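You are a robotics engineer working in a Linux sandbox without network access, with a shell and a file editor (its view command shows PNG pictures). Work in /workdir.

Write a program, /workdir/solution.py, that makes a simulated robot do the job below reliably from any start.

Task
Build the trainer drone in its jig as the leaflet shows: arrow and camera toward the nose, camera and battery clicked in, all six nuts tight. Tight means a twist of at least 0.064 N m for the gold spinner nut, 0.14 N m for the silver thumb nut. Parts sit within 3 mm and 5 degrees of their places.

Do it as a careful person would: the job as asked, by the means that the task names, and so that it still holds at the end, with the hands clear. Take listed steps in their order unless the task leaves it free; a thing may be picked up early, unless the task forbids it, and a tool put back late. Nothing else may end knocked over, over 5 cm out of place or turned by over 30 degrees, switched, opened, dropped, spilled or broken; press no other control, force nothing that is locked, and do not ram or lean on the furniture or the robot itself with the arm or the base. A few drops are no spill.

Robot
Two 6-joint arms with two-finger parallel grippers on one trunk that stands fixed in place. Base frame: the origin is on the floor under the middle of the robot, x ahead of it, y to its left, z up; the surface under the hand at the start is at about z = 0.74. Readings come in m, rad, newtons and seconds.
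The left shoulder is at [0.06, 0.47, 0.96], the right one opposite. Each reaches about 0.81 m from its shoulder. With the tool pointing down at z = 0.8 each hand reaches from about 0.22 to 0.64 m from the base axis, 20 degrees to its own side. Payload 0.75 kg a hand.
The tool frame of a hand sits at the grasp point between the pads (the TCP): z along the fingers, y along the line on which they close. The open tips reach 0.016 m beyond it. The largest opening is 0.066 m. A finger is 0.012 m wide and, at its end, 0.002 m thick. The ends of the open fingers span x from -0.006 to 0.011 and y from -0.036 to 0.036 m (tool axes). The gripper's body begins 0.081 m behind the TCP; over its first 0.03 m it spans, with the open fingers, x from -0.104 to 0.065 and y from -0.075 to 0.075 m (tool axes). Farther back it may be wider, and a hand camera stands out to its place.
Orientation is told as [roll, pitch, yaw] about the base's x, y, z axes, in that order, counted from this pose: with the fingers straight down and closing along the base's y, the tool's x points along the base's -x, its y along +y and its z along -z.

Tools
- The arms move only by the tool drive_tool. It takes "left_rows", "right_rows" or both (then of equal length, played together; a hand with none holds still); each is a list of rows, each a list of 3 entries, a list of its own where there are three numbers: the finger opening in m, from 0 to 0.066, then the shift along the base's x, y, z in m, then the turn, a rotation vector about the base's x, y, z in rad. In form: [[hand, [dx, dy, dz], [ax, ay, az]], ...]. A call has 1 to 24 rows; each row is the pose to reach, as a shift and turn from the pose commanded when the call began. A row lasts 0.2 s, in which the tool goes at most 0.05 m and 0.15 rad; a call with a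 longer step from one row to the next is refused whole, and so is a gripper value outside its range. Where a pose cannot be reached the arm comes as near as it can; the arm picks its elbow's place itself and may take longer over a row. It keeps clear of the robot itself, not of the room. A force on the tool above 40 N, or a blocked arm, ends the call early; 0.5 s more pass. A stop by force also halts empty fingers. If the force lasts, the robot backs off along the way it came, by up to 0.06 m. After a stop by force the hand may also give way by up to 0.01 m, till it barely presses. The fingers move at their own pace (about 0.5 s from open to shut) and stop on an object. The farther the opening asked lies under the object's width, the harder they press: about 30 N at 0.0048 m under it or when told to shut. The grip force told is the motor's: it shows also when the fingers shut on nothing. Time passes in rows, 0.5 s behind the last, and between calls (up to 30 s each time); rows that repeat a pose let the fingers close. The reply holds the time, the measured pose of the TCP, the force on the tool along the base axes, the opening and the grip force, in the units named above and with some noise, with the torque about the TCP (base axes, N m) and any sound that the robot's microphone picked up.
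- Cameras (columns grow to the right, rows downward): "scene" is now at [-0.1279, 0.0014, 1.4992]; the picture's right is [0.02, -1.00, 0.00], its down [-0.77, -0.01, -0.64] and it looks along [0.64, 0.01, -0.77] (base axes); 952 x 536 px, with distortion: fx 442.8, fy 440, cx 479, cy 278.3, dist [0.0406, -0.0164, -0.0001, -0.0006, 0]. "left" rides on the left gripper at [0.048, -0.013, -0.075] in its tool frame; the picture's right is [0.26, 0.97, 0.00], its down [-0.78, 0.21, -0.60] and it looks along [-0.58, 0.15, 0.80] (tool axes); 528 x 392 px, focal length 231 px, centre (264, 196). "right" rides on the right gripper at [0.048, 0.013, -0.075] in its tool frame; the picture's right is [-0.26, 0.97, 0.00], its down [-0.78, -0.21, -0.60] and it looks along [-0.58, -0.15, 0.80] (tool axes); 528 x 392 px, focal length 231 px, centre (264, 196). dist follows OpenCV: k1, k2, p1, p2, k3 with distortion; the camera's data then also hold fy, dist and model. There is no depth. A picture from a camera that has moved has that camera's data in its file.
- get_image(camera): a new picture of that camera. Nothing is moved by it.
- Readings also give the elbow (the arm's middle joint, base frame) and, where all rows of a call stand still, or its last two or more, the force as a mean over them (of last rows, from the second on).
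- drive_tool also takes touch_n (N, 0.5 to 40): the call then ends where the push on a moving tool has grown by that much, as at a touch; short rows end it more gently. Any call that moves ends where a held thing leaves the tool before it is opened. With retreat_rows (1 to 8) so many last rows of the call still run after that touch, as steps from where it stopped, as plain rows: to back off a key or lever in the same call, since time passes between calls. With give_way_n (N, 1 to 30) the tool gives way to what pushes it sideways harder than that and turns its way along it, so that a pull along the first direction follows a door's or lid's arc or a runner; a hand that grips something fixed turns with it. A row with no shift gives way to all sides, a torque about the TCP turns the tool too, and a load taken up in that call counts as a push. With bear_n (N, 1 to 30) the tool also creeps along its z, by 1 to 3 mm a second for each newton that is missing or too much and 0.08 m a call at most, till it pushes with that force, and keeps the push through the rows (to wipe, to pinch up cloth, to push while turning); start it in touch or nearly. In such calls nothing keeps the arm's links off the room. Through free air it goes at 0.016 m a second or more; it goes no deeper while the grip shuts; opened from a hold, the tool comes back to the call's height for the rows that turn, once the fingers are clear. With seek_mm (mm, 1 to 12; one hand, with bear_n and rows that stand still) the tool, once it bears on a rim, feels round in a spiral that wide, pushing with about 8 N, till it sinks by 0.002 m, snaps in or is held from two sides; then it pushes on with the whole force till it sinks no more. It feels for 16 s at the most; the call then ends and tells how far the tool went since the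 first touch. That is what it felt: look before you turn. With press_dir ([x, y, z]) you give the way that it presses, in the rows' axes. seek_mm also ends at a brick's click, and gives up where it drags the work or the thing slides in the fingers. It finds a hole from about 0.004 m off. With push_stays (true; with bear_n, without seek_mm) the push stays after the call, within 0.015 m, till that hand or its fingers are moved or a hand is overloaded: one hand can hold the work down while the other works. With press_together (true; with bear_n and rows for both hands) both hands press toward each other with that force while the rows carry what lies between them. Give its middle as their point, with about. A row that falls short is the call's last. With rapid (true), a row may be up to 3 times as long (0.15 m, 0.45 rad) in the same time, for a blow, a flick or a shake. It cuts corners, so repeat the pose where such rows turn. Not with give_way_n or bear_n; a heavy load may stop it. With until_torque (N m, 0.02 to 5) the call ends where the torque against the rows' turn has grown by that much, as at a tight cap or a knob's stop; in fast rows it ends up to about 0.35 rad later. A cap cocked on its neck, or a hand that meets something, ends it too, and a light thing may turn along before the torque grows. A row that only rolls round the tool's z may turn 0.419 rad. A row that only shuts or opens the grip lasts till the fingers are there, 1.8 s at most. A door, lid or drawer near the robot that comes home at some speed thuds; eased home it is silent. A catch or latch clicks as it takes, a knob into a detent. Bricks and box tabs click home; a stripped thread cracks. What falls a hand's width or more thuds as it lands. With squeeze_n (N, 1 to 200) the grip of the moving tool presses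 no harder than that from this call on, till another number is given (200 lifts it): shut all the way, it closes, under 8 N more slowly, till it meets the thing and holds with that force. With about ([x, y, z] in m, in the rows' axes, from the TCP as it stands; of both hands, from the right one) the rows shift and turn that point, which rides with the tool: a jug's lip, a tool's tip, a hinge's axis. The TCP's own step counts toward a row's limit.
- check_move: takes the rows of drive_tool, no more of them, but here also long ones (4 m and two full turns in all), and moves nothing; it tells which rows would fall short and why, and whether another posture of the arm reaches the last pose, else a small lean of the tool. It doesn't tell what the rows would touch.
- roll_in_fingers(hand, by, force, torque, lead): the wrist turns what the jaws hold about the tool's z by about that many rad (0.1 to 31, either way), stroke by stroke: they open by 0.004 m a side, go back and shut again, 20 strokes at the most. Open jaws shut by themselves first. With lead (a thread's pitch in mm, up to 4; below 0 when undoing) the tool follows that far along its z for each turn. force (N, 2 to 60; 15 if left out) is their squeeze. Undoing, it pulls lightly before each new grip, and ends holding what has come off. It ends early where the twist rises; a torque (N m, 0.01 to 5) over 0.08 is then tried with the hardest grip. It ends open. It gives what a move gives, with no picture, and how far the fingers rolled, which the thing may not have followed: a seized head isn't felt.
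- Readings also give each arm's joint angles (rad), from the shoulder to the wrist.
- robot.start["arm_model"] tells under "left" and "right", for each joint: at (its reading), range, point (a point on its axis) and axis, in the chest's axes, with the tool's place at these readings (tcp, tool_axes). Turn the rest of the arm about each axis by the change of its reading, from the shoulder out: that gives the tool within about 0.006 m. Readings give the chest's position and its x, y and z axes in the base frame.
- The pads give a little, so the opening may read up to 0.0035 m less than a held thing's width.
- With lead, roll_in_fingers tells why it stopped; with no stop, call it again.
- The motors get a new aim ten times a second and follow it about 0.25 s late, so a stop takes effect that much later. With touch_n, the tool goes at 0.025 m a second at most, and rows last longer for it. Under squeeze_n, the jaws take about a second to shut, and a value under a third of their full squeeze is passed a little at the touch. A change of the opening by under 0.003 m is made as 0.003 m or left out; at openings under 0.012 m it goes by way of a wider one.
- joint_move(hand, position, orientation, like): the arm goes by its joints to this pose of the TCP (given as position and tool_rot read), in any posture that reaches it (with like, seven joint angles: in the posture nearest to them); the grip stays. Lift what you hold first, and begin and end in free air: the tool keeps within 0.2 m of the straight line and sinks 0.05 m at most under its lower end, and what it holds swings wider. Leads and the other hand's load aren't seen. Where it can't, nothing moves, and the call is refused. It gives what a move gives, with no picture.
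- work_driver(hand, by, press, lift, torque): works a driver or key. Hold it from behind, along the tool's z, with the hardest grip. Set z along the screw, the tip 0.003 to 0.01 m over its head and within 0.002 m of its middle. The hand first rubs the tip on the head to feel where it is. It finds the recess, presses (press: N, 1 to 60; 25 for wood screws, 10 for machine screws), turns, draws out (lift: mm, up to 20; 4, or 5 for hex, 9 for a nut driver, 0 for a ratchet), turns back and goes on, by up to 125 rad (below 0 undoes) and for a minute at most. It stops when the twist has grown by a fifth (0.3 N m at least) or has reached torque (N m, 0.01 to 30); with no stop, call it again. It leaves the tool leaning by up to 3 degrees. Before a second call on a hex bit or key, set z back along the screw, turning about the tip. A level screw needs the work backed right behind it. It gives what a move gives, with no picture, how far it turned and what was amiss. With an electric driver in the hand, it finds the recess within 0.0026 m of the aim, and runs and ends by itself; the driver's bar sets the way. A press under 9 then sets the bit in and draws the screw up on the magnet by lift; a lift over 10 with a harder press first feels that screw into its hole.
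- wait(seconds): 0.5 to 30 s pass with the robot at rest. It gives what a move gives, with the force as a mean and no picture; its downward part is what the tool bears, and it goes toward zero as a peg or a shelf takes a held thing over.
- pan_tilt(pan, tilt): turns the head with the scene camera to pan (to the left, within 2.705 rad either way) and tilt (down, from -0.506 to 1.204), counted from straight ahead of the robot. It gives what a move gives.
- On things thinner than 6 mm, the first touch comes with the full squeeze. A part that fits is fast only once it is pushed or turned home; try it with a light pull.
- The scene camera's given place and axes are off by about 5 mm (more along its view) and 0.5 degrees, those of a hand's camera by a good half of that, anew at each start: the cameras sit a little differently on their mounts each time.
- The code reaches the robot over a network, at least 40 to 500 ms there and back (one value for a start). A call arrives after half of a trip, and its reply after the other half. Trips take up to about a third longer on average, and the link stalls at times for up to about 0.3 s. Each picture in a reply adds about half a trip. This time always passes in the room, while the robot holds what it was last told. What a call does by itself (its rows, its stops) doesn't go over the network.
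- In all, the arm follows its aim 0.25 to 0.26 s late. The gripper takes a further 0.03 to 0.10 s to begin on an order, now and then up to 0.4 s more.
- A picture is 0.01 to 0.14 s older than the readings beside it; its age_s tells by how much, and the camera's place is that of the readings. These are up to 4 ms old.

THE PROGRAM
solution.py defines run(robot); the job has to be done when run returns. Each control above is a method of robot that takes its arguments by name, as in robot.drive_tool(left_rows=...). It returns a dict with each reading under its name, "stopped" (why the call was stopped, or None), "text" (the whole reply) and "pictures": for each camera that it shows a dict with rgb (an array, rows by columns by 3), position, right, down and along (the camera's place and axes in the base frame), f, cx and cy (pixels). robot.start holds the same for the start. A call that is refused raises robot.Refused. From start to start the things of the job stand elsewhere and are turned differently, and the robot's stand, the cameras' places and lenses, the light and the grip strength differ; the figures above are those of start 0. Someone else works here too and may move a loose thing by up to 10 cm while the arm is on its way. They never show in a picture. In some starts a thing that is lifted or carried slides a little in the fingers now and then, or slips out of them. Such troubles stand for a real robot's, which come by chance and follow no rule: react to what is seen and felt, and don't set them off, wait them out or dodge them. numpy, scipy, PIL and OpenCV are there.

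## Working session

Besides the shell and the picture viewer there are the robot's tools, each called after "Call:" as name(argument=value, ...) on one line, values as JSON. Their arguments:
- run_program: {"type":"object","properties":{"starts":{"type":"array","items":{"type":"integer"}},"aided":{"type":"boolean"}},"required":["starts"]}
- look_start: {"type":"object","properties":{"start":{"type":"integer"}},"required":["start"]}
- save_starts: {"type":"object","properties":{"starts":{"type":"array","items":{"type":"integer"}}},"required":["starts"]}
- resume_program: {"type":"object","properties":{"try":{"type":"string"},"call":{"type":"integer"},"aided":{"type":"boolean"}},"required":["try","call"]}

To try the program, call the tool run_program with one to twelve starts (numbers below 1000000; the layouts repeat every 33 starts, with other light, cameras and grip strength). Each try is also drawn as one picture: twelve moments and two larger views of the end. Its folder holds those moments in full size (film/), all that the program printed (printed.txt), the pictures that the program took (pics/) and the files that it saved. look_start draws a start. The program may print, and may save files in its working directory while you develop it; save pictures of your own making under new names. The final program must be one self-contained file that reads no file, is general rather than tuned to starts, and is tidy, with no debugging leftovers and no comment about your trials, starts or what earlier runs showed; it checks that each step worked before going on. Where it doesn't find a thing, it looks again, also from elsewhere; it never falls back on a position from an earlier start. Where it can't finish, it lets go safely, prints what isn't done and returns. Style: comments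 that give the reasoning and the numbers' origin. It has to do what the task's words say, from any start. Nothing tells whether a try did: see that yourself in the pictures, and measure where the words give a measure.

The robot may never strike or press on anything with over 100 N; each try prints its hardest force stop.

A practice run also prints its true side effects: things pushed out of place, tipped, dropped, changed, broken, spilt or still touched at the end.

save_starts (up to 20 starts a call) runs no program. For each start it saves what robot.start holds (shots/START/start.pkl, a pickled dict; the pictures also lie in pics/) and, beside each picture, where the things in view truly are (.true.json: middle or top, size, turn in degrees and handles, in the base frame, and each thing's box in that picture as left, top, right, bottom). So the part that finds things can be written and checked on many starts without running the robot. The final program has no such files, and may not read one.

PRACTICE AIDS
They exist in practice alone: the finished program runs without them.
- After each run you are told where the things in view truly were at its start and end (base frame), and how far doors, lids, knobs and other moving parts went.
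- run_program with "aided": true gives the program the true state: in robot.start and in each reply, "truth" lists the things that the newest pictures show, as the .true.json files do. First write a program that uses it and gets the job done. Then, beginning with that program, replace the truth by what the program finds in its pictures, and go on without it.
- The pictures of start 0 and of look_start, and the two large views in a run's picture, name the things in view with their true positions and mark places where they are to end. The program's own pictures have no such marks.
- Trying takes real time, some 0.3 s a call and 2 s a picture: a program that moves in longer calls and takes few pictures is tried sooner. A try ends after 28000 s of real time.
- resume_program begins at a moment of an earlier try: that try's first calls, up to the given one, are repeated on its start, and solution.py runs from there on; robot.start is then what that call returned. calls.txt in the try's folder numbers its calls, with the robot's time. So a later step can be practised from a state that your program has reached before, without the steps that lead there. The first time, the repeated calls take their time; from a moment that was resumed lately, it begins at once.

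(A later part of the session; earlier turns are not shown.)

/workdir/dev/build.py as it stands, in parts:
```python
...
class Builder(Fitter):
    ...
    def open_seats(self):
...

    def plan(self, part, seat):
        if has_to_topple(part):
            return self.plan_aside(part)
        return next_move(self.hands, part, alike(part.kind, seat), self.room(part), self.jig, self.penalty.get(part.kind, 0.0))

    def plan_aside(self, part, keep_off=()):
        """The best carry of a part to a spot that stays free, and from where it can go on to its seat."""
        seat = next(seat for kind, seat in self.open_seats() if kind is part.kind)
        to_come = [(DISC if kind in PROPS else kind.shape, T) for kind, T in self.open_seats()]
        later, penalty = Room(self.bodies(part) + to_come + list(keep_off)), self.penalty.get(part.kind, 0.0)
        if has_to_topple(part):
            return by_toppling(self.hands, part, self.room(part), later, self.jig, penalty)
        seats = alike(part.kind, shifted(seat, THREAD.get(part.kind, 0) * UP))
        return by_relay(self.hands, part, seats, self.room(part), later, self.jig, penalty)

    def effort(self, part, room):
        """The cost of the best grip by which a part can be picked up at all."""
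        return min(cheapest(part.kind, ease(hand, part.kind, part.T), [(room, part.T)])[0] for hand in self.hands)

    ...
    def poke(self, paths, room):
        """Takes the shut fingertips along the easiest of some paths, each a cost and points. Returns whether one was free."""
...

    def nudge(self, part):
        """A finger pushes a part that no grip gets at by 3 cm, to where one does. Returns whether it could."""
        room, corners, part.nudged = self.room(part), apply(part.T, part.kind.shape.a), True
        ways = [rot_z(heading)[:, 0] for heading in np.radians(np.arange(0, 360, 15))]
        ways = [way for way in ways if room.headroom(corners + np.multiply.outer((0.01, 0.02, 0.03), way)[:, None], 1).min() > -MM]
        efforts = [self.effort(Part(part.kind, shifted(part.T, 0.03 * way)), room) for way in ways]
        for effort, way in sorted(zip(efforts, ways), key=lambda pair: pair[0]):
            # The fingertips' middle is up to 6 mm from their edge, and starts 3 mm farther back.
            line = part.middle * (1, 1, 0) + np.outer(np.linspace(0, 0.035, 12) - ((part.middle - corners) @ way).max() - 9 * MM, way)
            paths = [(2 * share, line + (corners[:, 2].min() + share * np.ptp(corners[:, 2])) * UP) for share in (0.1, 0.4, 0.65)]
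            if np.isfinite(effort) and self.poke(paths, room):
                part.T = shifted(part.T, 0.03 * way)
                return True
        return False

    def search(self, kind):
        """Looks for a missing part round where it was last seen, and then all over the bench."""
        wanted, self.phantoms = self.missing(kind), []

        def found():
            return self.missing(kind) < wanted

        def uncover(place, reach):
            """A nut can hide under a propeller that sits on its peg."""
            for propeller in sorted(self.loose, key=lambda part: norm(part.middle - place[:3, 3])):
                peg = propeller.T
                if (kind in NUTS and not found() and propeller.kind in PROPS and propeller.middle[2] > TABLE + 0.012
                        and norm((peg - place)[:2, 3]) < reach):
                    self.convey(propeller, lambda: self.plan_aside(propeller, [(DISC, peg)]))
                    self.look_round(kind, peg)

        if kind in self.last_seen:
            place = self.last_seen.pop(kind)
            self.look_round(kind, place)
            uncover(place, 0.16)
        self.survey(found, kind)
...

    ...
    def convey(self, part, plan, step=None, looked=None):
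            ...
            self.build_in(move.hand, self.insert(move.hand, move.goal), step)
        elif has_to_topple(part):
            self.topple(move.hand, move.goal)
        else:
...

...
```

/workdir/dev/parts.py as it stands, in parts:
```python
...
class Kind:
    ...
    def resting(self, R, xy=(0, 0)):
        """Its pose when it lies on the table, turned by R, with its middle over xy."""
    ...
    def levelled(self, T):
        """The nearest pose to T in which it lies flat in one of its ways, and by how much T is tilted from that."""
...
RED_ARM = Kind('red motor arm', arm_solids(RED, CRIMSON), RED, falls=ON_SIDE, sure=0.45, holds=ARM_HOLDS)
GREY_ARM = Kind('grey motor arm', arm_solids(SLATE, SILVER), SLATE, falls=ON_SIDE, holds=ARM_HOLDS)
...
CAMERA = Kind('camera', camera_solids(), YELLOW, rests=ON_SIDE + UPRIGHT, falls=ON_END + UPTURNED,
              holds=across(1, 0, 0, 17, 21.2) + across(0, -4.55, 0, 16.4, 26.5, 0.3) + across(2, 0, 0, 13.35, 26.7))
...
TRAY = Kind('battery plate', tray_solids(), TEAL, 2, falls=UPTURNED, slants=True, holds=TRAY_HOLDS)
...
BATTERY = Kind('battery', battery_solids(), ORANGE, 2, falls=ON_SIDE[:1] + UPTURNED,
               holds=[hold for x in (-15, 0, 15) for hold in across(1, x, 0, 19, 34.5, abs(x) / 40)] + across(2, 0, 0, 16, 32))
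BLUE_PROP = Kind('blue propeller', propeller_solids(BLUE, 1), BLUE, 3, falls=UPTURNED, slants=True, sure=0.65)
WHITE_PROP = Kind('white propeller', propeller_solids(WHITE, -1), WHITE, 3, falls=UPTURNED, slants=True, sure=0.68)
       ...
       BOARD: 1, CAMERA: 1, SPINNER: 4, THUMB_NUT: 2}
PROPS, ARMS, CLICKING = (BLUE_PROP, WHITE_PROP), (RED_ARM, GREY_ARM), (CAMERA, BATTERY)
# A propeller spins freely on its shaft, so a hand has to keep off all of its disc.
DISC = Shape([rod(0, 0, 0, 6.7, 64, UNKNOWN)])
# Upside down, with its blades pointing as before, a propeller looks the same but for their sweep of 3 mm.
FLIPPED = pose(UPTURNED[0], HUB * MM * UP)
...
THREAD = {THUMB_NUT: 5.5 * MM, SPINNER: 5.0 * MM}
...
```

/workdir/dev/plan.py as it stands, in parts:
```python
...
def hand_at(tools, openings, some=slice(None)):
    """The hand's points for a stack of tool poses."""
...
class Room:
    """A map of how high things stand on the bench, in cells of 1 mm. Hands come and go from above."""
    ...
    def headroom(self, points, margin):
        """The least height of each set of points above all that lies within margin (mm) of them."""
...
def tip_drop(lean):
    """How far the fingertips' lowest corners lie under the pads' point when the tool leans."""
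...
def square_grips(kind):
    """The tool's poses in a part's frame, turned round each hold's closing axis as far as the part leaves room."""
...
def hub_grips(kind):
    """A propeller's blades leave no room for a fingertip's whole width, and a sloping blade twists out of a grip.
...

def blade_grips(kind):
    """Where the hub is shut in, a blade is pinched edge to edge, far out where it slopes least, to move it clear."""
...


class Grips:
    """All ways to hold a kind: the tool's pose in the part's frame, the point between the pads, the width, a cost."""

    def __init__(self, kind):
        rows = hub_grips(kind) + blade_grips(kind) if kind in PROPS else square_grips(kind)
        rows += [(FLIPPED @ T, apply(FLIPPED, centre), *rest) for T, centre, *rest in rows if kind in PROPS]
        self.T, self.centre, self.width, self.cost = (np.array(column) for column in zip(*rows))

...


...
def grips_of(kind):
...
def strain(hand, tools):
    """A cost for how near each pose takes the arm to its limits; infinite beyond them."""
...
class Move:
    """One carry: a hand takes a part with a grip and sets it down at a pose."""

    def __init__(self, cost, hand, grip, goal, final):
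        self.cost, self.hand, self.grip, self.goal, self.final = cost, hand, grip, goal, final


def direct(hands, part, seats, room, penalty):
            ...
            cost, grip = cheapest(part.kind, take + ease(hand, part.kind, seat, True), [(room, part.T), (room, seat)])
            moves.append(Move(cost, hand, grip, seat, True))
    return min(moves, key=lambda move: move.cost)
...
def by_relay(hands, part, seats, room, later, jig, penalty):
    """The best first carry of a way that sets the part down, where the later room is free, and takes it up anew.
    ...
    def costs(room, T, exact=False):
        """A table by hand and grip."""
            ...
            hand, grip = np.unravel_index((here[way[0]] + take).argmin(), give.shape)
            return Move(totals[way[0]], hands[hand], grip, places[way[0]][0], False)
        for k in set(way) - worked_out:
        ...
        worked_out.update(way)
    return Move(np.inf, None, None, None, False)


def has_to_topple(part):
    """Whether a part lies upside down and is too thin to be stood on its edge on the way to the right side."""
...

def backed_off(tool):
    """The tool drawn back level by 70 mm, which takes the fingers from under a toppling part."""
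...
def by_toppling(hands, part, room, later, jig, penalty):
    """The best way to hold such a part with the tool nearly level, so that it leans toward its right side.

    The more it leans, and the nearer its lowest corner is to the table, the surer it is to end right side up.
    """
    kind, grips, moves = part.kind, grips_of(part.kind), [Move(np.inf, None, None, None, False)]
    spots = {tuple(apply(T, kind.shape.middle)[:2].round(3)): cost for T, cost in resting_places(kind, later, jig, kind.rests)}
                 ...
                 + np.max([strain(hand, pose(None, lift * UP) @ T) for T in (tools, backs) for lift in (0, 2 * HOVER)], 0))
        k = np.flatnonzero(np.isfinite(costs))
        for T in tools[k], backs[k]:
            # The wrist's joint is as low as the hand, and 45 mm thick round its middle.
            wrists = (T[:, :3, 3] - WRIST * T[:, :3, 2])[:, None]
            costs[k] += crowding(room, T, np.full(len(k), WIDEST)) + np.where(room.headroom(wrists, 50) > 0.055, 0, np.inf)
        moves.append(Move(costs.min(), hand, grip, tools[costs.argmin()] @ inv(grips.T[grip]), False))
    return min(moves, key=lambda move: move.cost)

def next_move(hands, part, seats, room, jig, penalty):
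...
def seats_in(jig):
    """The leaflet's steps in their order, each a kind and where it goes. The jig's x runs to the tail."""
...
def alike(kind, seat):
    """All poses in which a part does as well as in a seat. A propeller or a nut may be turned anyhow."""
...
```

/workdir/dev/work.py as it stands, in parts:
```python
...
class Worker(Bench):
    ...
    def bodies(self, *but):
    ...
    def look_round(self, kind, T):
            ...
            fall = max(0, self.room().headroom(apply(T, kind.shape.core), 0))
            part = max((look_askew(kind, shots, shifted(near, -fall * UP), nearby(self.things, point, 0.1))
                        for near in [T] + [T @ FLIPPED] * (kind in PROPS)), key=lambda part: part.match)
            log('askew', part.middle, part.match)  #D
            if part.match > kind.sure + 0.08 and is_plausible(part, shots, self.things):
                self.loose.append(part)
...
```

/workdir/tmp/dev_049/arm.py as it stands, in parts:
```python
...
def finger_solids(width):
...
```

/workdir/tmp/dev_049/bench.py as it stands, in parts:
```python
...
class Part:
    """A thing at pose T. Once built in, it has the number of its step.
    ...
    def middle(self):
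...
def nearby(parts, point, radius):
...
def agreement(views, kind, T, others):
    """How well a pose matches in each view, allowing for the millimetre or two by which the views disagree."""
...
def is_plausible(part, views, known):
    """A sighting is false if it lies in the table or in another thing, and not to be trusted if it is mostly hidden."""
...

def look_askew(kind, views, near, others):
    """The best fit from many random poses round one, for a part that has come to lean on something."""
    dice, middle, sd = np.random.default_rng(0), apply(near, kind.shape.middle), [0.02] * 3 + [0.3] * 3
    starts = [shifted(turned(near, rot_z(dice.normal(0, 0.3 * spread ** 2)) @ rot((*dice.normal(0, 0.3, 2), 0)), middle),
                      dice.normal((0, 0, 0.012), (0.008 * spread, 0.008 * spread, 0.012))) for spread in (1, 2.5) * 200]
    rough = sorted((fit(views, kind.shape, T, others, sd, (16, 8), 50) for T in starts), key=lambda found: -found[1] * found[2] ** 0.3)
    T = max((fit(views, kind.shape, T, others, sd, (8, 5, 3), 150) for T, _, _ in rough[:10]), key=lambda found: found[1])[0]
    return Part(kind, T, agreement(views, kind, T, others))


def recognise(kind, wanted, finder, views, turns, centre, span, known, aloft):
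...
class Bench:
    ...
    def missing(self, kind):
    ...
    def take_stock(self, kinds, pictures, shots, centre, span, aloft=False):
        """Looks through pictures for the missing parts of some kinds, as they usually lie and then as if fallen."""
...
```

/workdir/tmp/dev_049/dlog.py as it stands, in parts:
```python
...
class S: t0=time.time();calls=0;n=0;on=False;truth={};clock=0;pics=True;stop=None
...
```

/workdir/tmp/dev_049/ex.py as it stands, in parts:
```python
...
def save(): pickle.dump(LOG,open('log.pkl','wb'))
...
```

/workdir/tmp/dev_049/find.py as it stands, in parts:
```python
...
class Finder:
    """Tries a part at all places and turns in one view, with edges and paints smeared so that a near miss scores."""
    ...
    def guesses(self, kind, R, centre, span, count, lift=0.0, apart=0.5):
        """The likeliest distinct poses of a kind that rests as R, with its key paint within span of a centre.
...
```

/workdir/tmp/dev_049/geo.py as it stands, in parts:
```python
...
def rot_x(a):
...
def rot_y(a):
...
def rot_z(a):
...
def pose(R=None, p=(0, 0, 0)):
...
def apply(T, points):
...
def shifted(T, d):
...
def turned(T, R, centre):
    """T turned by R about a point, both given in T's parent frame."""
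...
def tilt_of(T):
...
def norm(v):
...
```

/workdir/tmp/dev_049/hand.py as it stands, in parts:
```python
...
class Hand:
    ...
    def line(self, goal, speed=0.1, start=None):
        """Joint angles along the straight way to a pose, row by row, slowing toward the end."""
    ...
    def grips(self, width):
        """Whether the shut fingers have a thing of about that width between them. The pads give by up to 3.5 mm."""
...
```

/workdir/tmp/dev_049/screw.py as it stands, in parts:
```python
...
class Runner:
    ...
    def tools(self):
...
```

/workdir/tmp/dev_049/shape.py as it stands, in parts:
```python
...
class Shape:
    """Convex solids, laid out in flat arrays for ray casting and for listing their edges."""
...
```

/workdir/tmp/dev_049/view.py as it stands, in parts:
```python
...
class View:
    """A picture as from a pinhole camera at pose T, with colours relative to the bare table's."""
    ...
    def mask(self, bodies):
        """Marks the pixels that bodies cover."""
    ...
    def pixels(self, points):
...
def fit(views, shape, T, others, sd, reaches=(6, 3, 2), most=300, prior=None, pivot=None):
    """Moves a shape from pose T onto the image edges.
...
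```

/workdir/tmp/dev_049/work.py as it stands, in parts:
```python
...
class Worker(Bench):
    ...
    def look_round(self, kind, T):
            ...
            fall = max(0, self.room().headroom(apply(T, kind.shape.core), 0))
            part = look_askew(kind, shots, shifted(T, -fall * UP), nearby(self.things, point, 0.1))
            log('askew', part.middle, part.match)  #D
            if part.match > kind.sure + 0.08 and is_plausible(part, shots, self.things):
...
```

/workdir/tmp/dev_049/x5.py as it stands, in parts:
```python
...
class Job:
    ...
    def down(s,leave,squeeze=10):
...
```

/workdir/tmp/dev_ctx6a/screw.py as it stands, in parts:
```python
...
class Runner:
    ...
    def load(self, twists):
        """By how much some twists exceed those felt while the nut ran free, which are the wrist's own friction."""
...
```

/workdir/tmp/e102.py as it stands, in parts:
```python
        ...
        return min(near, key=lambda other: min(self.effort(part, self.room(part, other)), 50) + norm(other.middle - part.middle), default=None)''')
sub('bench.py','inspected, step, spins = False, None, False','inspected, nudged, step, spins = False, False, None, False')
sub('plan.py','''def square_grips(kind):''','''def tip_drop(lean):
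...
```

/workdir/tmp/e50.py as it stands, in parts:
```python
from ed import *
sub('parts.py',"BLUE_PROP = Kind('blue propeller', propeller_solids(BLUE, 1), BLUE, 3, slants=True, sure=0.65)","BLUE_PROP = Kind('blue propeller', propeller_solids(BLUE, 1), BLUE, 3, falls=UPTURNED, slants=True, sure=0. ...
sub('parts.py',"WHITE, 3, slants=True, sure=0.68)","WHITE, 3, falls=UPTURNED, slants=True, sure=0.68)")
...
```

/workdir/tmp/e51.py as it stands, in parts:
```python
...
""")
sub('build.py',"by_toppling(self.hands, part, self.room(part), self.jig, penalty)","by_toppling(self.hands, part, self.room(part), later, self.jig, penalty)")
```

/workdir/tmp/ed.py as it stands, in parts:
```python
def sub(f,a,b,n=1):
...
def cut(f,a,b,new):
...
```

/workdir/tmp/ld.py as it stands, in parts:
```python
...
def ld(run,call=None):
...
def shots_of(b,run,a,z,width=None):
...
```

```bash
cd /workdir/tmp; cat > e52.py <<'E'
from ed import *
cut('plan.py',"def blade_grips(kind):","class Grips:",'''def blade_grips(kind, middle, low):
    """Where the hub is shut in, a blade is pinched edge to edge, far out where it slopes least, to move it clear.

    middle: how far aside the blade's middle lies there, and low: how high the fingertips are to end (mm).
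    """
    s, rows = 1 if kind is BLUE_PROP else -1, []
    for blade in np.radians((0, 120, 240)):
        for lean in np.radians(np.arange(0, 45, 4)):
            for facing in (0, math.pi):
                R = rot_z(blade) @ rot_x(0.1 * s) @ rot_y(-lean) @ DOWN @ rot_z(facing)
                pad = rot_z(blade) @ (46, s * middle, low) * MM + tip_drop(lean) * UP
                rows.append((pose(R, pad - R @ PAD), rot_z(blade) @ (46, s * middle, low + 2) * MM, 16.5 * MM, ROUGH + 1))
    return rows


def propeller_grips(kind):
    """Upside down, the blades' roots lie much as before, but their ends 2 mm lower and swept the other way."""
    flipped = [(FLIPPED @ T, apply(FLIPPED, centre), *rest) for T, centre, *rest in hub_grips(kind) + blade_grips(kind, -1, 0.7)]
    return hub_grips(kind) + blade_grips(kind, 1, 2.5) + flipped


''')
cut('plan.py',"        rows = hub_grips(kind) + blade_grips(kind) if","        self.T, self.centre","        rows = propeller_grips(kind) if kind in PROPS else square_grips(kind)\n")
cut('plan.py',"        k = np.flatnonzero(np.isfinite(costs))\n        for T in tools[k]","        moves.append(Move(costs.min()",'''        k = np.flatnonzero(np.isfinite(costs))
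        drawn = [tools[k] + share * (backs - tools)[k] for share in (0, 0.25, 0.5, 0.75, 1)]
        # The wrist's joint is as low as the hand, and 45 mm thick round its middle.
        free = np.min([np.minimum(room.headroom(hand_at(T, WIDEST), 10),
                                  room.headroom((T[:, :3, 3] - WRIST * T[:, :3, 2])[:, None], 50) - 0.045) for T in drawn], 0)
        costs[k] += np.where(free > 5 * MM, 1.5 * (free < 0.012), np.inf)
''')
E
python e52.py; python t111.py | grep -v occ | cut -c1-170 | head -7; cat > t112.py <<'E'
from ld import *
import time
for run,c,xyz in (('049_start138',1500,(0.548,0.113,0.7480)),('049_start144',1100,(0.335,0.056,0.742))):
  b=ld(run,c)
  for h in b.hands: h.load=None
  print(b.jig[:3,3],len(b.built))
  for yaw in (0,0.5,1.,1.5):
    kind=BLUE_PROP
    p=Part(kind,kind.resting(rot_z(yaw)@UPTURNED[0],xyz[:2]));p.T=shifted(p.T,(xyz[2]-.74)*UP)
    room=b.room()
    t=time.time();m=by_toppling(b.hands,p,room,room,b.jig,0.)
    if m.hand is None: print(yaw,'none',b.effort(p,room));continue
    g=grips_of(p.kind);tool=m.goal@g.T[m.grip];pick=p.T@g.T[m.grip]
    print(yaw,m.hand.side,'%.2f'%m.cost,'tilt %.0f'%math.degrees(tilt_of(m.goal)),'drop %.0f'%(Part(p.kind,m.goal).foot*1e3),'at',m.goal[:3,3],'pick lean %.0f'%math.degrees(math.acos(-pick[2,2])),g.cost[m.grip],'%.1fs'%(time.time()-t))
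E
python t112.py
```

```text
[('spinner nut', array([0.328, 0.042, 0.747])), ('spinner nut', array([0.376, 0.19 , 0.747])), ('spinner nut', array([0.362, 0.134, 0.747])), ('spinner nut', array([0.45 
(0.3, 0.2) 0 left 1.49 tilt 66 drop 5 at [0.334 0.259 0.8  ] pick lean 36 q [0.5 0.5 2.2 1.1 0.7 0.7] [ 0.1  0.8  1.9  1.1  1.5 -2.8] 1.0s
(0.3, 0.2) 0.7 left 1.60 tilt 70 drop 3 at [0.334 0.259 0.801] pick lean 32 q [0.7 0.7 1.6 0.3 1.3 0.4] [ 0.1  0.8  1.9  1.1  1.5 -2.8] 1.1s
(0.3, 0.2) 1.4 left 1.49 tilt 66 drop 5 at [0.334 0.259 0.8  ] pick lean 36 q [ 1.   0.8  1.6 -0.3  1.4 -0.4] [ 0.1  0.8  1.9  1.1  1.5 -2.8] 1.1s
(0.3, -0.2) 0 right 1.27 tilt 66 drop 5 at [ 0.44  -0.287  0.8  ] pick lean 36 q [0.5 0.6 2.  0.9 0.9 0.7] [-0.1  0.8  1.9  1.4  1.4 -2.7] 1.0s
(0.3, -0.2) 0.7 right 1.56 tilt 66 drop 4 at [ 0.44  -0.287  0.8  ] pick lean 36 q [ 1.1  0.7  1.7 -0.4  1.3 -0.5] [-0.1  0.8  1.9  1.4  1.4 -2.7] 1.1s
(0.3, -0.2) 1.4 right 1.46 tilt 66 drop 5 at [ 0.44  -0.287  0.8  ] pick lean 36 q [0.6 0.5 2.4 1.7 0.5 0.6] [-0.1  0.8  1.9  1.4  1.4 -2.7] 1.1s
[ 0.553 -0.006  0.74 ] 15
0 left 2.02 tilt 66 drop 0 at [0.381 0.191 0.794] pick lean 44 0.7438346126325148 1.1s
0.5 left 2.02 tilt 66 drop 0 at [0.381 0.191 0.796] pick lean 44 0.7438346126325148 1.1s
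1.0 none inf
1.5 none inf
[ 0.503 -0.099  0.74 ] 15
0 left 2.17 tilt 66 drop 4 at [0.334 0.259 0.8  ] pick lean 36 0.32495559215387587 1.2s
0.5 right 2.09 tilt 78 drop 2 at [ 0.44  -0.287  0.801] pick lean 24 0.3 1.3s
1.0 left 2.18 tilt 66 drop 4 at [0.334 0.259 0.8  ] pick lean 36 0.32495559215387587 1.3s
1.5 left 3.25 tilt 66 drop 6 at [0.334 0.259 0.8  ] pick lean 36 0.32495559215387587 1.3s
```

```bash
cd /workdir/tmp; grep -n "^10[0-9][0-9] " ../runs/049_start138/truth.txt | sed -n '6p' | tr ';' '\n' | grep "blue prop"; cat > t113.py <<'E'
from ld import *
import time
run='049_start138'
b=ld(run,1000)
for h in b.hands: h.load=None
shots=shots_of(b,run,1014,1019);print([s.call for s in shots],b.missing(BLUE_PROP))
t=time.time()
b.take_stock([BLUE_PROP],shots,shots,(0.62,0.09),0.17,False)
for p in b.loose:
    if p.kind is BLUE_PROP:
        print(p.middle,p.match,math.degrees(tilt_of(p.T)),time.time()-t)
        if has_to_topple(p):
            m=b.plan_aside(p);print(m.cost,m.hand and m.hand.side,b.effort(p,b.room(p)),m.hand and grips_of(p.kind).cost[m.grip])
E
python t113.py
```

```text
 blue propeller [0.635, 0.379, 0.764] z[0.76, 0.767] y0.0 t0
 blue propeller [0.632, 0.108, 0.808] z[0.737, 0.88] y90.0 t88
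[1016, 1018] 1
[0.623 0.372 0.763] 0.8252337748153499 1.320986710935658 0.6832568645477295
[0.62  0.233 0.764] 0.7346709185965005 0.901339655001012 0.6835179328918457
```

```bash
cd /workdir/tmp; grep -E "search|TROUBLE|askew" ../runs/049_start138/out.txt | awk '$1>990' | cut -c1-150 | head -20; awk '$1>1240' ../runs/049_start138/truth.txt | while read l; do echo "$l" | tr ';' '\n' | grep "blue prop" | grep -E "t17|t18" | sed "s/^/${l%% *} /"; done | sed -n '1p;$p'
```

```text
 995 TROUBLE the left hand was stopped: stopped in row 10 (left hand): the held thing left the tool; the commanded pose is now the measured one 
1019 askew [0.637 0.095 0.788] 0.32
1216 search blue propeller 1 -> 1 [(array([0.623, 0.372, 0.763]), np.float64(0.83))]
1216 TROUBLE the blue propeller is nowhere to be seen 
1247 TROUBLE the left hand was stopped: stopped in row 9 (left hand): the held thing left the tool; the commanded pose is now the measured one 
1275 search blue propeller 2 -> 1 [(array([0.575, 0.091, 0.759]), np.float64(0.65))]
1288 TROUBLE the fingers missed the blue propeller 
1299 TROUBLE the blue propeller is not where it should be 
1315 search blue propeller 2 -> 1 [(array([0.57 , 0.087, 0.76 ]), np.float64(0.65))]
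1690 search blue propeller 1 -> 1 []
1690 TROUBLE the blue propeller is nowhere to be seen 
1894 search blue propeller 1 -> 1 []
1894 TROUBLE the blue propeller is nowhere to be seen 
2098 search blue propeller 1 -> 1 []
2098 TROUBLE the blue propeller is nowhere to be seen 
2302 search blue propeller 1 -> 1 []
2302 TROUBLE the blue propeller is nowhere to be seen 
2506 search blue propeller 1 -> 1 []
2506 TROUBLE the blue propeller is nowhere to be seen 
2710 search blue propeller 1 -> 1 []
1247  blue propeller [0.568, 0.117, 0.751] z[0.742, 0.76] y154.0 t176
2914  blue propeller [0.564, 0.113, 0.751] z[0.747, 0.756] y153.0 t179
```

```bash
cd /workdir/dev; cat find.py; grep -n "^def \|^class \|    def " view.py
```

```text
from arm import *
#--
BINS = 8


class Pattern:
    """The edges of a resting part as seen from above, round the spot that its key paint marks."""

    def __init__(self, kind, R):
        T = kind.resting(R)
        above = View({'rgb': np.zeros((800, 800, 3), np.uint8), 'f': 3000.0, 'cx': 400.5, 'cy': 400.5}, 1, pose(DOWN, (0, 0, 2.5)))
        o = Outline(above, kind.shape, T, [], 400)
        vivid = np.where(o.paints == UNKNOWN, -1, SCATTER[o.paints] + 0.2 * abs(LIGHT[o.paints] - 1))
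        paints = np.where(vivid[0] > vivid[1], *o.paints)
        # Edges are drawn by their weight, and every paint gets a share however little of it there is.
        share = np.cumsum(o.weight * (o.weight > 0.5) * (paints != UNKNOWN) / np.sqrt(np.bincount(paints)[paints]))
        k = np.searchsorted(share, (np.arange(64) + 0.5) / 64 * share[-1])
        points, keyed = apply(T, o.points[k]), paints[k] == kind.key
        # Of several patches of the key paint, the one nearest its first edge is taken.
        first = points[np.argmax(keyed)]
        self.anchor = points[keyed & (norm(points - first) < 0.045)].mean(0)
        self.spot = points[keyed & (norm(points - first) < 0.045)] - self.anchor
        self.points, self.paints = points - self.anchor, paints[k]
        self.along = unit((kind.shape.b - kind.shape.a)[o.edge[k]]) @ R.T
        self.T, self.radius = shifted(T, -self.anchor), norm(self.points[:, :2]).max()
        upright = R[2, 2] > 0.9
        self.period = 2 * math.pi / (kind.fold or 1e6) if upright else 2 * math.pi


PATTERNS = {}


class Finder:
    """Tries a part at all places and turns in one view, with edges and paints smeared so that a near miss scores."""

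    def __init__(self, view):
        self.view, self.cache, self.explained = view, {}, np.zeros_like(view.covered)
        image = cv2.GaussianBlur(view.image, (0, 0), 0.7)
        gx, gy = (cv2.Sobel(image, -1, *d, scale=0.125) for d in ((1, 0), (0, 1)))
        xx, xy, yy = (gx * gx).sum(2), (gx * gy).sum(2), (gy * gy).sum(2)
        strength = (xx + yy) / (0.15 + image.mean(2)) ** 2
        strength = strength / (strength + 0.05 ** 2) * (view.covered == 0)
        angle = np.arctan2(2 * xy, xx - yy)
        self.edges = np.stack([strength * np.maximum(0, np.cos(angle - 2 * math.pi * k / BINS)) ** 2
                               for k in range(BINS)]).astype(np.float32)

    def smeared(self, paint, reach):
        if (paint, reach) not in self.cache:
            disc = cv2.getStructuringElement(cv2.MORPH_ELLIPSE, (2 * reach + 1,) * 2)
            if paint is None:
                layers = np.stack([cv2.blur(cv2.dilate(e, disc), (3, 3)) for e in self.edges])
            else:
                layers = cv2.dilate(likeness(self.view.image, paint).astype(np.float32) * (self.view.covered == 0), disc)
            self.cache[paint, reach] = layers.astype(np.float16)
        return self.cache[paint, reach]

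    def lookup(self, points):
        uv = self.view.pixels(points)
        u, v = np.moveaxis(np.clip(np.rint(uv), 0, self.view.size - 1).astype(int), -1, 0)
        return u, v, self.view.shows(uv, 0)

    def score(self, pattern, places, turns, reach):
        """The score of each place (rows) at each turn (columns); edges out of sight count for a little."""
        points = np.einsum('tij,pj->tpi', turns, pattern.points)
        u, v, shown = self.lookup(places[:, None, None] + points)
        middle = places.mean(0) + points
        d = self.view.pixels(middle + MM * np.einsum('tij,pj->tpi', turns, pattern.along)) - self.view.pixels(middle)
        bins = np.rint(np.arctan2(d[..., 0], -d[..., 1]) * BINS / math.pi).astype(int) % BINS
        value = self.smeared(None, reach)[bins, v, u].astype(np.float32)
        for paint in np.unique(pattern.paints):
            k = pattern.paints == paint
            value[..., k] *= 0.15 + 0.85 * self.smeared(paint, reach)[v[..., k], u[..., k]].astype(np.float32)
        return np.where(shown, value, 0.25).mean(2)

    def guesses(self, kind, R, centre, span, count, lift=0.0, apart=0.5):
        """The likeliest distinct poses of a kind that rests as R, with its key paint within span of a centre.

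        Poses in one place count as distinct when they are turned apart by so many rad.
        """
        name = kind, R.round(3).tobytes()
        if name not in PATTERNS:
            PATTERNS[name] = Pattern(kind, R)
        pattern = PATTERNS[name]
        pixel = norm(self.view.eye - (*centre, TABLE)) / self.view.f
        step = max(1.5 * pixel, 0.035 * pattern.radius, 1.5 * MM)
        reach = int(np.clip(round(step / pixel), 1, 5))
        x, y = (np.arange(c - s, c + s, step) for c, s in zip(centre, np.broadcast_to(span, 2)))
        places = np.stack([*np.meshgrid(x, y), np.full((len(y), len(x)), pattern.anchor[2] + lift)], -1).reshape(-1, 3)
        u, v, shown = self.lookup(places)
        places = places[shown & (self.explained[v, u] == 0)]
        # Only the places that have edges of the key paint round them are worth turning the part on.
        a, r = np.arange(12) * math.pi / 6, np.resize(np.quantile(norm(pattern.spot[:, :2]), (0.3, 0.7)), 12)
        u, v, _ = self.lookup(places[:, None] + np.column_stack([r * np.cos(a), r * np.sin(a), 0 * a]))
        edge = self.smeared(None, reach).max(0)
        promise = (self.smeared(kind.key, reach + 1)[v, u].astype(np.float32) * edge[v, u]).mean(1)
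        yaws = np.arange(0, pattern.period, 1.6 * step / pattern.radius)
        turns = np.array([rot_z(yaw) for yaw in yaws])
        order = np.argsort(-promise)[:30000 // len(yaws)]
        places = places[order[promise[order] > 0.12]]
        if not len(places):
            return []
        # Edge directions are worked out once for each patch of the table.
        patch = np.unique(np.rint(places[:, :2] / 0.06), axis=0, return_inverse=True)[1].ravel()
        scores = np.zeros((len(places), len(yaws)))
        for k in range(patch.max() + 1):
            scores[patch == k] = self.score(pattern, places[patch == k], turns, reach)
        found = []
        while len(found) < count and scores.max() > 0.3:
            i, j = np.unravel_index(scores.argmax(), scores.shape)
            found.append((scores[i, j], pose(turns[j], places[i]) @ pattern.T))
            scores[np.ix_(norm(places - places[i]) < max(0.012, 0.3 * pattern.radius),
                          abs(wrap(yaws - yaws[j], pattern.period)) < apart)] = 0
        return found
6:class View:
9:    def __init__(self, picture, white, T=None):
25:    def eye(self):
29:    def image(self):
32:    def cropped(self, centre, radius):
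43:    def mask(self, bodies):
54:    def pixels(self, points):
58:    def rays(self, uv):
62:    def at_height(self, uv, z):
66:    def shows(self, uv, margin=2):
71:    def colours(self, uv):
75:    def cast(self, bodies, uv):
91:def camera_pose(picture):
97:class Outline:
100:    def __init__(self, view, shape, T, others, most):
126:    def search(self, reach):
144:    def pull(self, points, spread):
151:    def jacobian(self, points, centre):
159:def fit(views, shape, T, others, sd, reaches=(6, 3, 2), most=300, prior=None, pivot=None):
```

```bash
cd /workdir/tmp; cat > t114.py <<'E'
from ld import *
import time
run='049_start138'
b=ld(run,1000)
for h in b.hands: h.load=None
shots=shots_of(b,run,1014,1019);kind=BLUE_PROP
T0=b.last_seen.get(kind);print(T0 is not None and T0[:3,3])
point=np.array([0.64,0.085,.74]);others=nearby(b.things,point,0.15)
t=time.time()
turns=[rot_y(tilt)@rot_z(spin) for tilt in np.radians((35,60,80,100,120,145)) for spin in np.radians((0,30,60,90))]
G=[]
for view in shots:
    f=Finder(view)
    G+=[g for R in turns for g in f.guesses(kind,R,point[:2],0.1,2,0.005)]
G.sort(key=lambda g:-g[0]);print(len(G),time.time()-t,[round(g[0],2) for g in G[:10]])
sd=[0.02]*3+[0.3]*3
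rough=sorted((fit(shots,kind.shape,T,others,sd,(16,8),50) for _,T in G),key=lambda f:-f[1]*f[2]**.3)
for T,_,_ in rough[:10]:
    T,m,l=fit(shots,kind.shape,T,others,sd,(8,5,3),150);print(apply(T,kind.shape.middle),round(math.degrees(tilt_of(T))),round(m,2),round(l),round(agreement(shots,kind,T,others),2))
print(time.time()-t)
E
python t114.py; python - <<'E'
from PIL import Image
a=[Image.open(f'/workdir/runs/049_start138/pics/{c}_left.png') for c in (1016,1018)]
m=Image.new('RGB',(1056,392));m.paste(a[0],(0,0));m.paste(a[1],(528,0));m.save('/workdir/tmp/m.png')
E
```

```text
False
49 7.959015130996704 [np.float64(0.47), np.float64(0.46), np.float64(0.45), np.float64(0.45), np.float64(0.43), np.float64(0.42), np.float64(0.42), np.float64(0.42), np.float64(0.41), np.float64(0.4)]
[0.596 0.191 0.783] 131 0.28 260 0.32
[0.567 0.169 0.797] 119 0.26 315 0.23
[0.632 0.195 0.782] 28 0.36 170 0.39
[0.613 0.168 0.795] 29 0.31 212 0.35
[0.615 0.214 0.775] 147 0.27 136 0.29
[0.575 0.18  0.793] 62 0.27 297 0.28
[0.579 0.156 0.8  ] 61 0.2 430 0.22
[0.616 0.178 0.79 ] 155 0.22 290 0.23
[0.616 0.183 0.789] 152 0.33 156 0.28
[0.561 0.149 0.808] 51 0.26 315 0.26
9.312337636947632Traceback (most recent call last):
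  File "<stdin>", line 2, in <module>
    fp = builtins.open(filename, "rb")
FileNotFoundError: [Errno 2] No such file or directory: '/workdir/runs/049_start138/pics/1016_left.png'
```

View /workdir/tmp/m.png

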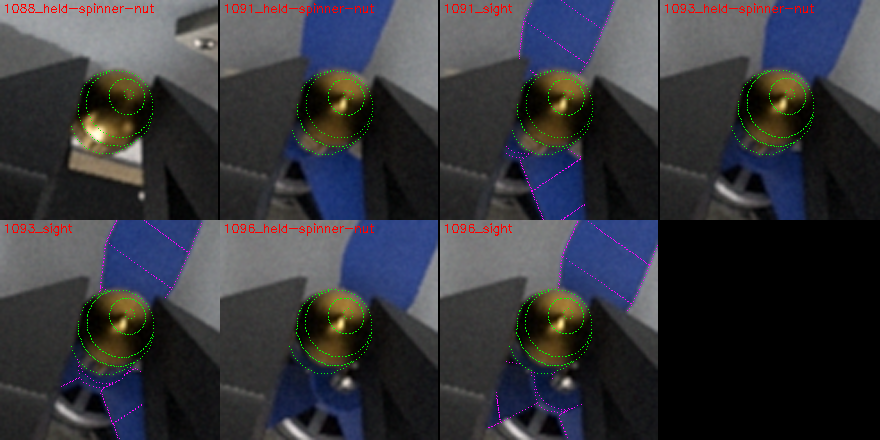

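```bash
cd /workdir/tmp; ls ../runs/049_start138/pics | grep -E "^10[12][0-9]_.*png" | tr '\n' ' '; python - <<'E'
from PIL import Image
import glob
a=[Image.open(glob.glob(f'/workdir/runs/049_start138/pics/{c}_*.png')[0]) for c in (1016,1018)]
m=Image.new('RGB',(1056,392));m.paste(a[0],(0,0));m.paste(a[1],(528,0));m.save('/workdir/tmp/m.png')
E
awk '$1>=995 && $1<1250' ../runs/049_start138/truth.txt | while read l; do echo "$l" | tr ';' '\n' | grep "blue prop" | grep -v "0.764" | sed "s/^/${l%% *} /"; done | awk '{k=$4$5$6$NF} k!=p{print} {p=k}' | head
```

```text
1010_right.png 1012_right.png 1016_right.png 1018_right.png 1021_right.png 1023_right.png 1028_right.png 995  blue propeller [0.631, 0.108, 0.808] z[0.737, 0.88] y91.0 t89
1004  blue propeller [0.632, 0.108, 0.808] z[0.737, 0.88] y90.0 t88
1006  blue propeller [0.63, 0.107, 0.808] z[0.737, 0.88] y92.0 t90
1235  blue propeller [0.636, 0.38, 0.763] z[0.755, 0.772] y2.0 t4
1235  blue propeller [0.63, 0.107, 0.808] z[0.737, 0.88] y92.0 t90
1237  blue propeller [0.635, 0.382, 0.816] z[0.812, 0.82] y14.0 t0
1237  blue propeller [0.63, 0.107, 0.808] z[0.737, 0.88] y92.0 t90
1238  blue propeller [0.635, 0.382, 0.816] z[0.812, 0.82] y14.0 t0
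1238  blue propeller [0.63, 0.107, 0.808] z[0.737, 0.88] y92.0 t90
1239  blue propeller [0.648, 0.245, 0.852] z[0.801, 0.902] y161.0 t75
```

View /workdir/tmp/m.png

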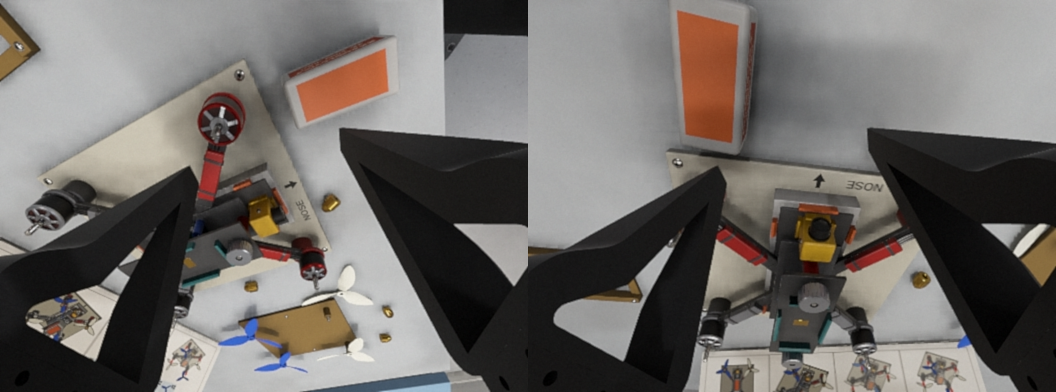

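```bash
cd /workdir/runs/049_start138; head -12 calls.txt | cut -c1-120; wc -l calls.txt; ls pics | grep -c png; ls notes | grep search | head -5; grep -n "get_image" calls.txt | sed -n '1,8p' | cut -c1-100; ls pics | grep png | sort -n | head -12 | tr '\n' ' '
```

```text
1 1.7 s drive_tool
2 3.6 s drive_tool
3 6.5 s drive_tool
4 9.4 s drive_tool
5 11.7 s joint_move
6 14.1 s joint_move
7 15.5 s pan_tilt
8 15.9 s get_image
9 21.5 s drive_tool
10 21.8 s get_image
11 25.5 s drive_tool
12 26.1 s get_image
2914 calls.txt
1108
1019_0254_search-blue-propeller.pkl
1019_0255_search-blue-propeller.pkl
1019_0256_search-blue-propeller.pkl
1271_0272_search-blue-propeller.pkl
1271_0273_search-blue-propeller.pkl
8:8 15.9 s get_image
10:10 21.8 s get_image
12:12 26.1 s get_image
14:14 30.1 s get_image
16:16 35.5 s get_image
18:18 39.4 s get_image
20:20 43.7 s get_image
22:22 49.1 s get_image
000_left.png 000_right.png 000_scene.png 010_scene.png 013_left.png 015_left.png 018_left.png 021_left.png 023_left.png 026_left.png 029_left.png 033_right.png 
```

```bash
cd /workdir/tmp; sed -n 6,42p ../dev/view.py; cat >> ld.py <<'E'
import pickle
def noted(b,run,pattern,width=WIDEST):
    out=[]
    for f in sorted(glob.glob(f'/workdir/runs/{run}/notes/{pattern}')):
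        v=pickle.load(open(f,'rb'))[0]
        s=View({'rgb':v['rgb'],'f':v['f'],'cx':v['centre'][0]+.5,'cy':v['centre'][1]+.5},v['white'],v['T']);s.centre=v['centre']
        h=min(b.hands,key=lambda h:strain(h,(v['T']@inv(h.mount))[None])[0]+norm(v['T'][:3,3]-SHOULDER[h.side]))
        s.covered=cv2.dilate(s.mask([(Shape(finger_solids(width)),v['T']@inv(h.mount))]),np.ones((5,5),np.uint8));out.append(s)
    return out
def montage(views,bodies=(),f='/workdir/tmp/m.png'):
    ims=[]
    for v in views:
        im=np.ascontiguousarray(v.rgb).copy()
        for shape,T in bodies:
            for a,c in zip(v.pixels(apply(T,shape.a)),v.pixels(apply(T,shape.b))): cv2.line(im,tuple(a.round().astype(int)),tuple(c.round().astype(int)),(255,0,255),1)
        ims.append(im)
    Image.fromarray(np.hstack(ims)).save(f)
E
sed -i "s/^shots=shots_of(b,run,1014,1019)/shots=noted(b,run,'1019*search*');montage(shots)/" t114.py; python t114.py
```

```text
class View:
    """A picture as from a pinhole camera at pose T, with colours relative to the bare table's."""

    def __init__(self, picture, white, T=None):
        rgb = picture['rgb']
        self.f, self.centre = picture['f'], np.array([picture['cx'], picture['cy']]) - 0.5
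        if 'dist' in picture:
            K = np.array([[self.f, 0, self.centre[0]], [0, picture['fy'], self.centre[1]], [0, 0, 1]])
            pinhole = K.copy()
            pinhole[1, 1] = self.f
            maps = cv2.initUndistortRectifyMap(K, np.array(picture['dist'], float), None, pinhole,
                                               rgb.shape[1::-1], cv2.CV_32FC1)
            rgb = cv2.remap(rgb, *maps, cv2.INTER_CUBIC, borderMode=cv2.BORDER_REPLICATE)
        self.rgb, self.white = rgb, np.float32(white)
        self.size = np.array(rgb.shape[1::-1])
        self.T = camera_pose(picture) if T is None else T
        self.covered = np.zeros(rgb.shape[:2], np.uint8)

    @property
    def eye(self):
        return self.T[:3, 3]

    @property
    def image(self):
        return self.rgb / self.white

    def cropped(self, centre, radius):
        """The part of the picture that shows a ball, or None if there is none."""
        uv = self.pixels(centre + radius * np.array([(x, y, z) for x in (-1, 1) for y in (-1, 1) for z in (-0.4, 0.6)]))
        (u0, v0), (u1, v1) = np.clip([uv.min(0), uv.max(0)], 0, self.size).astype(int)
        if min(u1 - u0, v1 - v0) < 12:
            return None
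        view = copy.copy(self)
        view.rgb, view.covered = self.rgb[v0:v1, u0:u1], self.covered[v0:v1, u0:u1]
        view.centre, view.size = self.centre - (u0, v0), np.array([u1 - u0, v1 - v0])
        return view

False
110 14.665148496627808 [np.float64(0.66), np.float64(0.6), np.float64(0.6), np.float64(0.58), np.float64(0.58), np.float64(0.57), np.float64(0.57), np.float64(0.55), np.float64(0.55), np.float64(0.54)]
[0.63  0.09  0.796] 90 0.73 654 0.76
[0.63  0.09  0.796] 90 0.74 657 0.76
[0.63  0.09  0.796] 90 0.74 654 0.76
[0.63  0.09  0.796] 90 0.74 657 0.76
[0.628 0.089 0.794] 89 0.5 595 0.55
[0.629 0.09  0.793] 89 0.52 579 0.53
[0.628 0.089 0.794] 89 0.51 581 0.53
[0.63  0.09  0.796] 90 0.73 676 0.76
[0.634 0.076 0.792] 53 0.4 259 0.42
[0.629 0.092 0.794] 95 0.36 715 0.44
17.921220064163208
```

View /workdir/tmp/m.png

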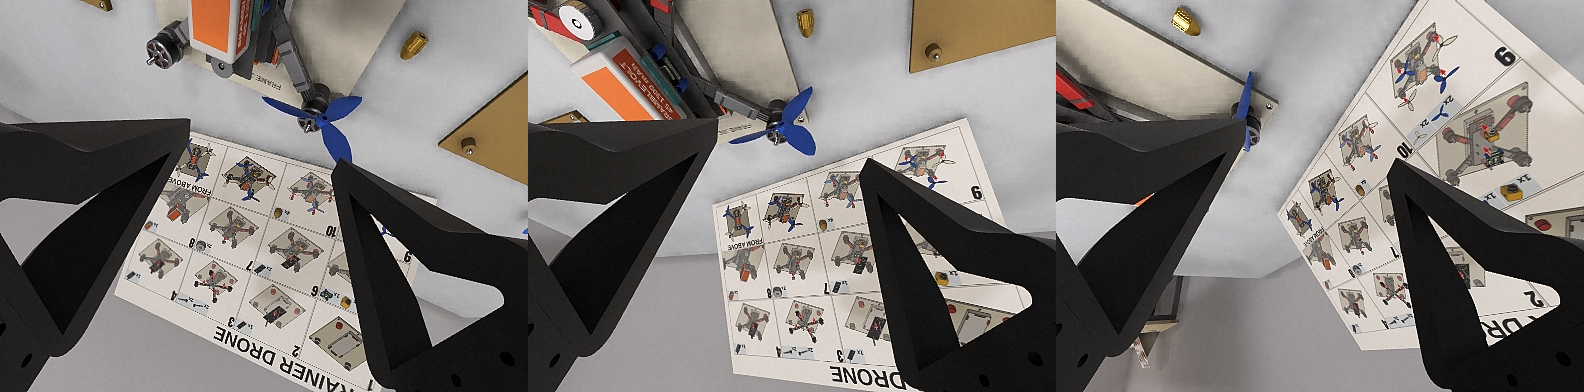

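```bash
cd /workdir/tmp; cat > e53.py <<'E'
from ed import *
cut('bench.py',"def look_askew(kind, views, near, others):","    rough = sorted((fit(views, kind.shape, T, others, sd, (16, 8), 50)",'''def look_askew(kind, views, near, others):
    """The best fit from many random poses round one, for a part that has come to lean on something."""
    dice, middle, sd = np.random.default_rng(0), apply(near, kind.shape.middle), [0.02] * 3 + [0.3] * 3
    starts = [shifted(turned(near, rot_z(dice.normal(0, 0.3 * spread ** 2)) @ rot((*dice.normal(0, 0.3, 2), 0)), middle),
                      dice.normal((0, 0, 0.012), (0.008 * spread, 0.008 * spread, 0.012))) for spread in (1, 2.5) * 200]
    if kind in PROPS:
        # A propeller may also stand on the tips of its blades, at any slant.
        turns = [rot_y(tilt) @ rot_z(spin) for tilt in np.radians((30, 55, 80, 100, 125, 150)) for spin in np.radians((0, 30, 60, 90))]
        starts += [T for finder in map(Finder, views) for R in turns for _, T in finder.guesses(kind, R, middle[:2], 0.12, 2, 0.005)]
''')
sub('work.py',"""            part = max((look_askew(kind, shots, shifted(near, -fall * UP), nearby(self.things, point, 0.1))
                        for near in [T] + [T @ FLIPPED] * (kind in PROPS)), key=lambda part: part.match)
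""","""            part = look_askew(kind, shots, shifted(T, -fall * UP), nearby(self.things, point, 0.1))
""")
sub('work.py',"if part.match > kind.sure + 0.08 and is_plausible","if part.match > min(kind.sure + 0.08, 0.68) and is_plausible")
cut('plan.py',"def has_to_topple(part):","def backed_off(tool):","")
sub('plan.py',"""    \"\"\"The best way to hold such a part with the tool nearly level, so that it leans toward its right side.

    The more it leans,""","""    \"\"\"The best way to turn over a part that is too thin to be stood on its edge and taken up anew.

    It is held with the tool nearly level, so that it leans toward its right side, and let go.
    The more it leans,""")
sub('plan.py','''    """One carry: a hand takes a part with a grip and sets it down at a pose."""

    def __init__(self, cost, hand, grip, goal, final):
        self.cost, self.hand, self.grip, self.goal, self.final = cost, hand, grip, goal, final
''','''    """One carry: a hand takes a part with a grip to a pose. There it is fitted (final), left to topple, or set down."""

    def __init__(self, cost=np.inf, hand=None, grip=None, goal=None, final=False, topples=False):
        self.cost, self.hand, self.grip, self.goal, self.final, self.topples = cost, hand, grip, goal, final, topples
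''')
sub('plan.py',"moves.append(Move(cost, hand, grip, seat, True))","moves.append(Move(cost, hand, grip, seat, final=True))")
sub('plan.py',"places[way[0]][0], False)","places[way[0]][0])")
sub('plan.py',"    return Move(np.inf, None, None, None, False)","    return Move()")
sub('plan.py',"[Move(np.inf, None, None, None, False)]","[Move()]")
sub('plan.py',"@ inv(grips.T[grip]), False))","@ inv(grips.T[grip]), topples=True))")
cut('build.py',"    def plan(self, part, seat):","    def effort(self, part, room):",'''    def plan(self, part, seat):
        move = next_move(self.hands, part, alike(part.kind, seat), self.room(part), self.jig, self.penalty.get(part.kind, 0.0))
        return self.plan_aside(part) if np.isinf(move.cost) and part.kind in THIN else move

    def plan_aside(self, part, keep_off=()):
        """The best carry of a part to a spot that stays free, and from where it can go on to its seat."""
        kind, room, penalty = part.kind, self.room(part), self.penalty.get(part.kind, 0.0)
        seat = next(seat for other, seat in self.open_seats() if other is kind)
        to_come = [(DISC if other in PROPS else other.shape, T) for other, T in self.open_seats()]
        later = Room(self.bodies(part) + to_come + list(keep_off))
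        move = by_relay(self.hands, part, alike(kind, shifted(seat, THREAD.get(kind, 0) * UP)), room, later, self.jig, penalty)
        if np.isinf(move.cost) and kind in THIN and tilt_of(part.T) > 0.8:
            return by_toppling(self.hands, part, room, later, self.jig, penalty)
        return move

''')
sub('build.py',"        elif has_to_topple(part):","        elif move.topples:")
sub('parts.py',"PROPS, ARMS, CLICKING = (BLUE_PROP, WHITE_PROP), (RED_ARM, GREY_ARM), (CAMERA, BATTERY)\n","PROPS, ARMS, CLICKING = (BLUE_PROP, WHITE_PROP), (RED_ARM, GREY_ARM), (CAMERA, BATTERY)\nTHIN = (*PROPS, TRAY)\n")
cut('build.py',"    def nudge(self, part):","    def search(self, kind):",'''    def nudge(self, part):
        """A finger pushes a part that no grip gets at by 3 cm, to where one does. Returns whether it could.

        What leans steeply on something is pushed in any case, as that lays it flat.
        """
        room, corners, part.nudged = self.room(part), apply(part.T, part.kind.shape.a), True
        steep, options = part.kind.levelled(part.T)[1] > 0.5, []
        for way in (rot_z(heading)[:, 0] for heading in np.radians(np.arange(0, 360, 15))):
            free = room.headroom(corners + np.multiply.outer((0.01, 0.02, 0.03), way)[:, None], 1)
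            if steep:
                options.append((-free.sum(), way))
            elif free.min() > -MM:
                options.append((self.effort(Part(part.kind, shifted(part.T, 0.03 * way)), room), way))
        for effort, way in sorted(options, key=lambda option: option[0]):
            # The fingertips' middle is up to 6 mm from their edge, and starts 3 mm farther back.
            line = part.middle * (1, 1, 0) + np.outer(np.linspace(0, 0.035, 12) - ((part.middle - corners) @ way).max() - 9 * MM, way)
            paths = [(2 * share, line + (corners[:, 2].min() + share * np.ptp(corners[:, 2])) * UP) for share in (0.1, 0.4, 0.65, 0.85)]
            if np.isfinite(effort) and self.poke(paths, room):
                part.T = shifted(part.T, 0.03 * way)
                return True
        return False

''')
E
python e53.py; cat > t115.py <<'E'
from ld import *
import time,dlog
run='049_start138'
b=ld(run,1000)
for h in b.hands: h.load=None
shots=noted(b,run,'1019*search*');kind=BLUE_PROP
point=np.array([0.64,0.085,.74]);others=nearby(b.things,point,0.1)
t=time.time();p=look_askew(kind,shots,pose(None,(.64,.085,.8)),others);print(p.middle,p.match,math.degrees(tilt_of(p.T)),is_plausible(p,shots,b.things),p.foot,time.time()-t)
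print(p.T.round(2))
b.loose.append(p)
t=time.time();m=b.plan(p,seats_in(b.jig)[12][1]);print(m.cost,m.hand and m.hand.side,m.final,m.topples,time.time()-t)
dlog.S.on=True
b.travel=lambda *a:(_ for _ in ()).throw(KeyError())
try: print(b.nudge(p))
except KeyError: print('poked')
E
python t115.py
```

```text
[0.63  0.09  0.796] 0.7640568251785195 89.89890713111811 True -0.0006581167769349472 27.493592262268066
[[ 0.03 -0.   -1.    0.63]
 [-1.    0.08 -0.03  0.09]
 [ 0.08  1.    0.    0.8 ]
 [ 0.    0.    0.    1.  ]]Traceback (most recent call last):
  File "/workdir/tmp/t115.py", line 11, in <module>
    t=time.time();m=b.plan(p,seats_in(b.jig)[12][1]);print(m.cost,m.hand and m.hand.side,m.final,m.topples,time.time()-t)
                    ~~~~~~^^^^^^^^^^^^^^^^^^^^^^^^^^
  File "/workdir/dev/build.py", line 15, in plan
    move = next_move(self.hands, part, alike(part.kind, seat), self.room(part), self.jig, self.penalty.get(part.kind, 0.0))
  File "/workdir/dev/plan.py", line 356, in next_move
    straight = direct(hands, part, seats, room, penalty)
  File "/workdir/dev/plan.py", line 234, in direct
    take = ease(hand, part.kind, part.T) + penalty
           ~~~~~~~~~~~~~~~~~~~~~~~~~~~~~~^~~~~~~~~
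ValueError: operands could not be broadcast together with shapes (468,) (234,) 
```

```bash
cd /workdir/tmp; sed -i 's/^b.loose.append(p)/b.loose.append(p);b.penalty={}/' t115.py; python t115.py | tail -4
```

```text
 [ 0.    0.    0.    1.  ]]
inf None False False 2.492161512374878
 995 poke left 2.77 [0.669 0.051 0.817] [0.644 0.076 0.817]
poked
```

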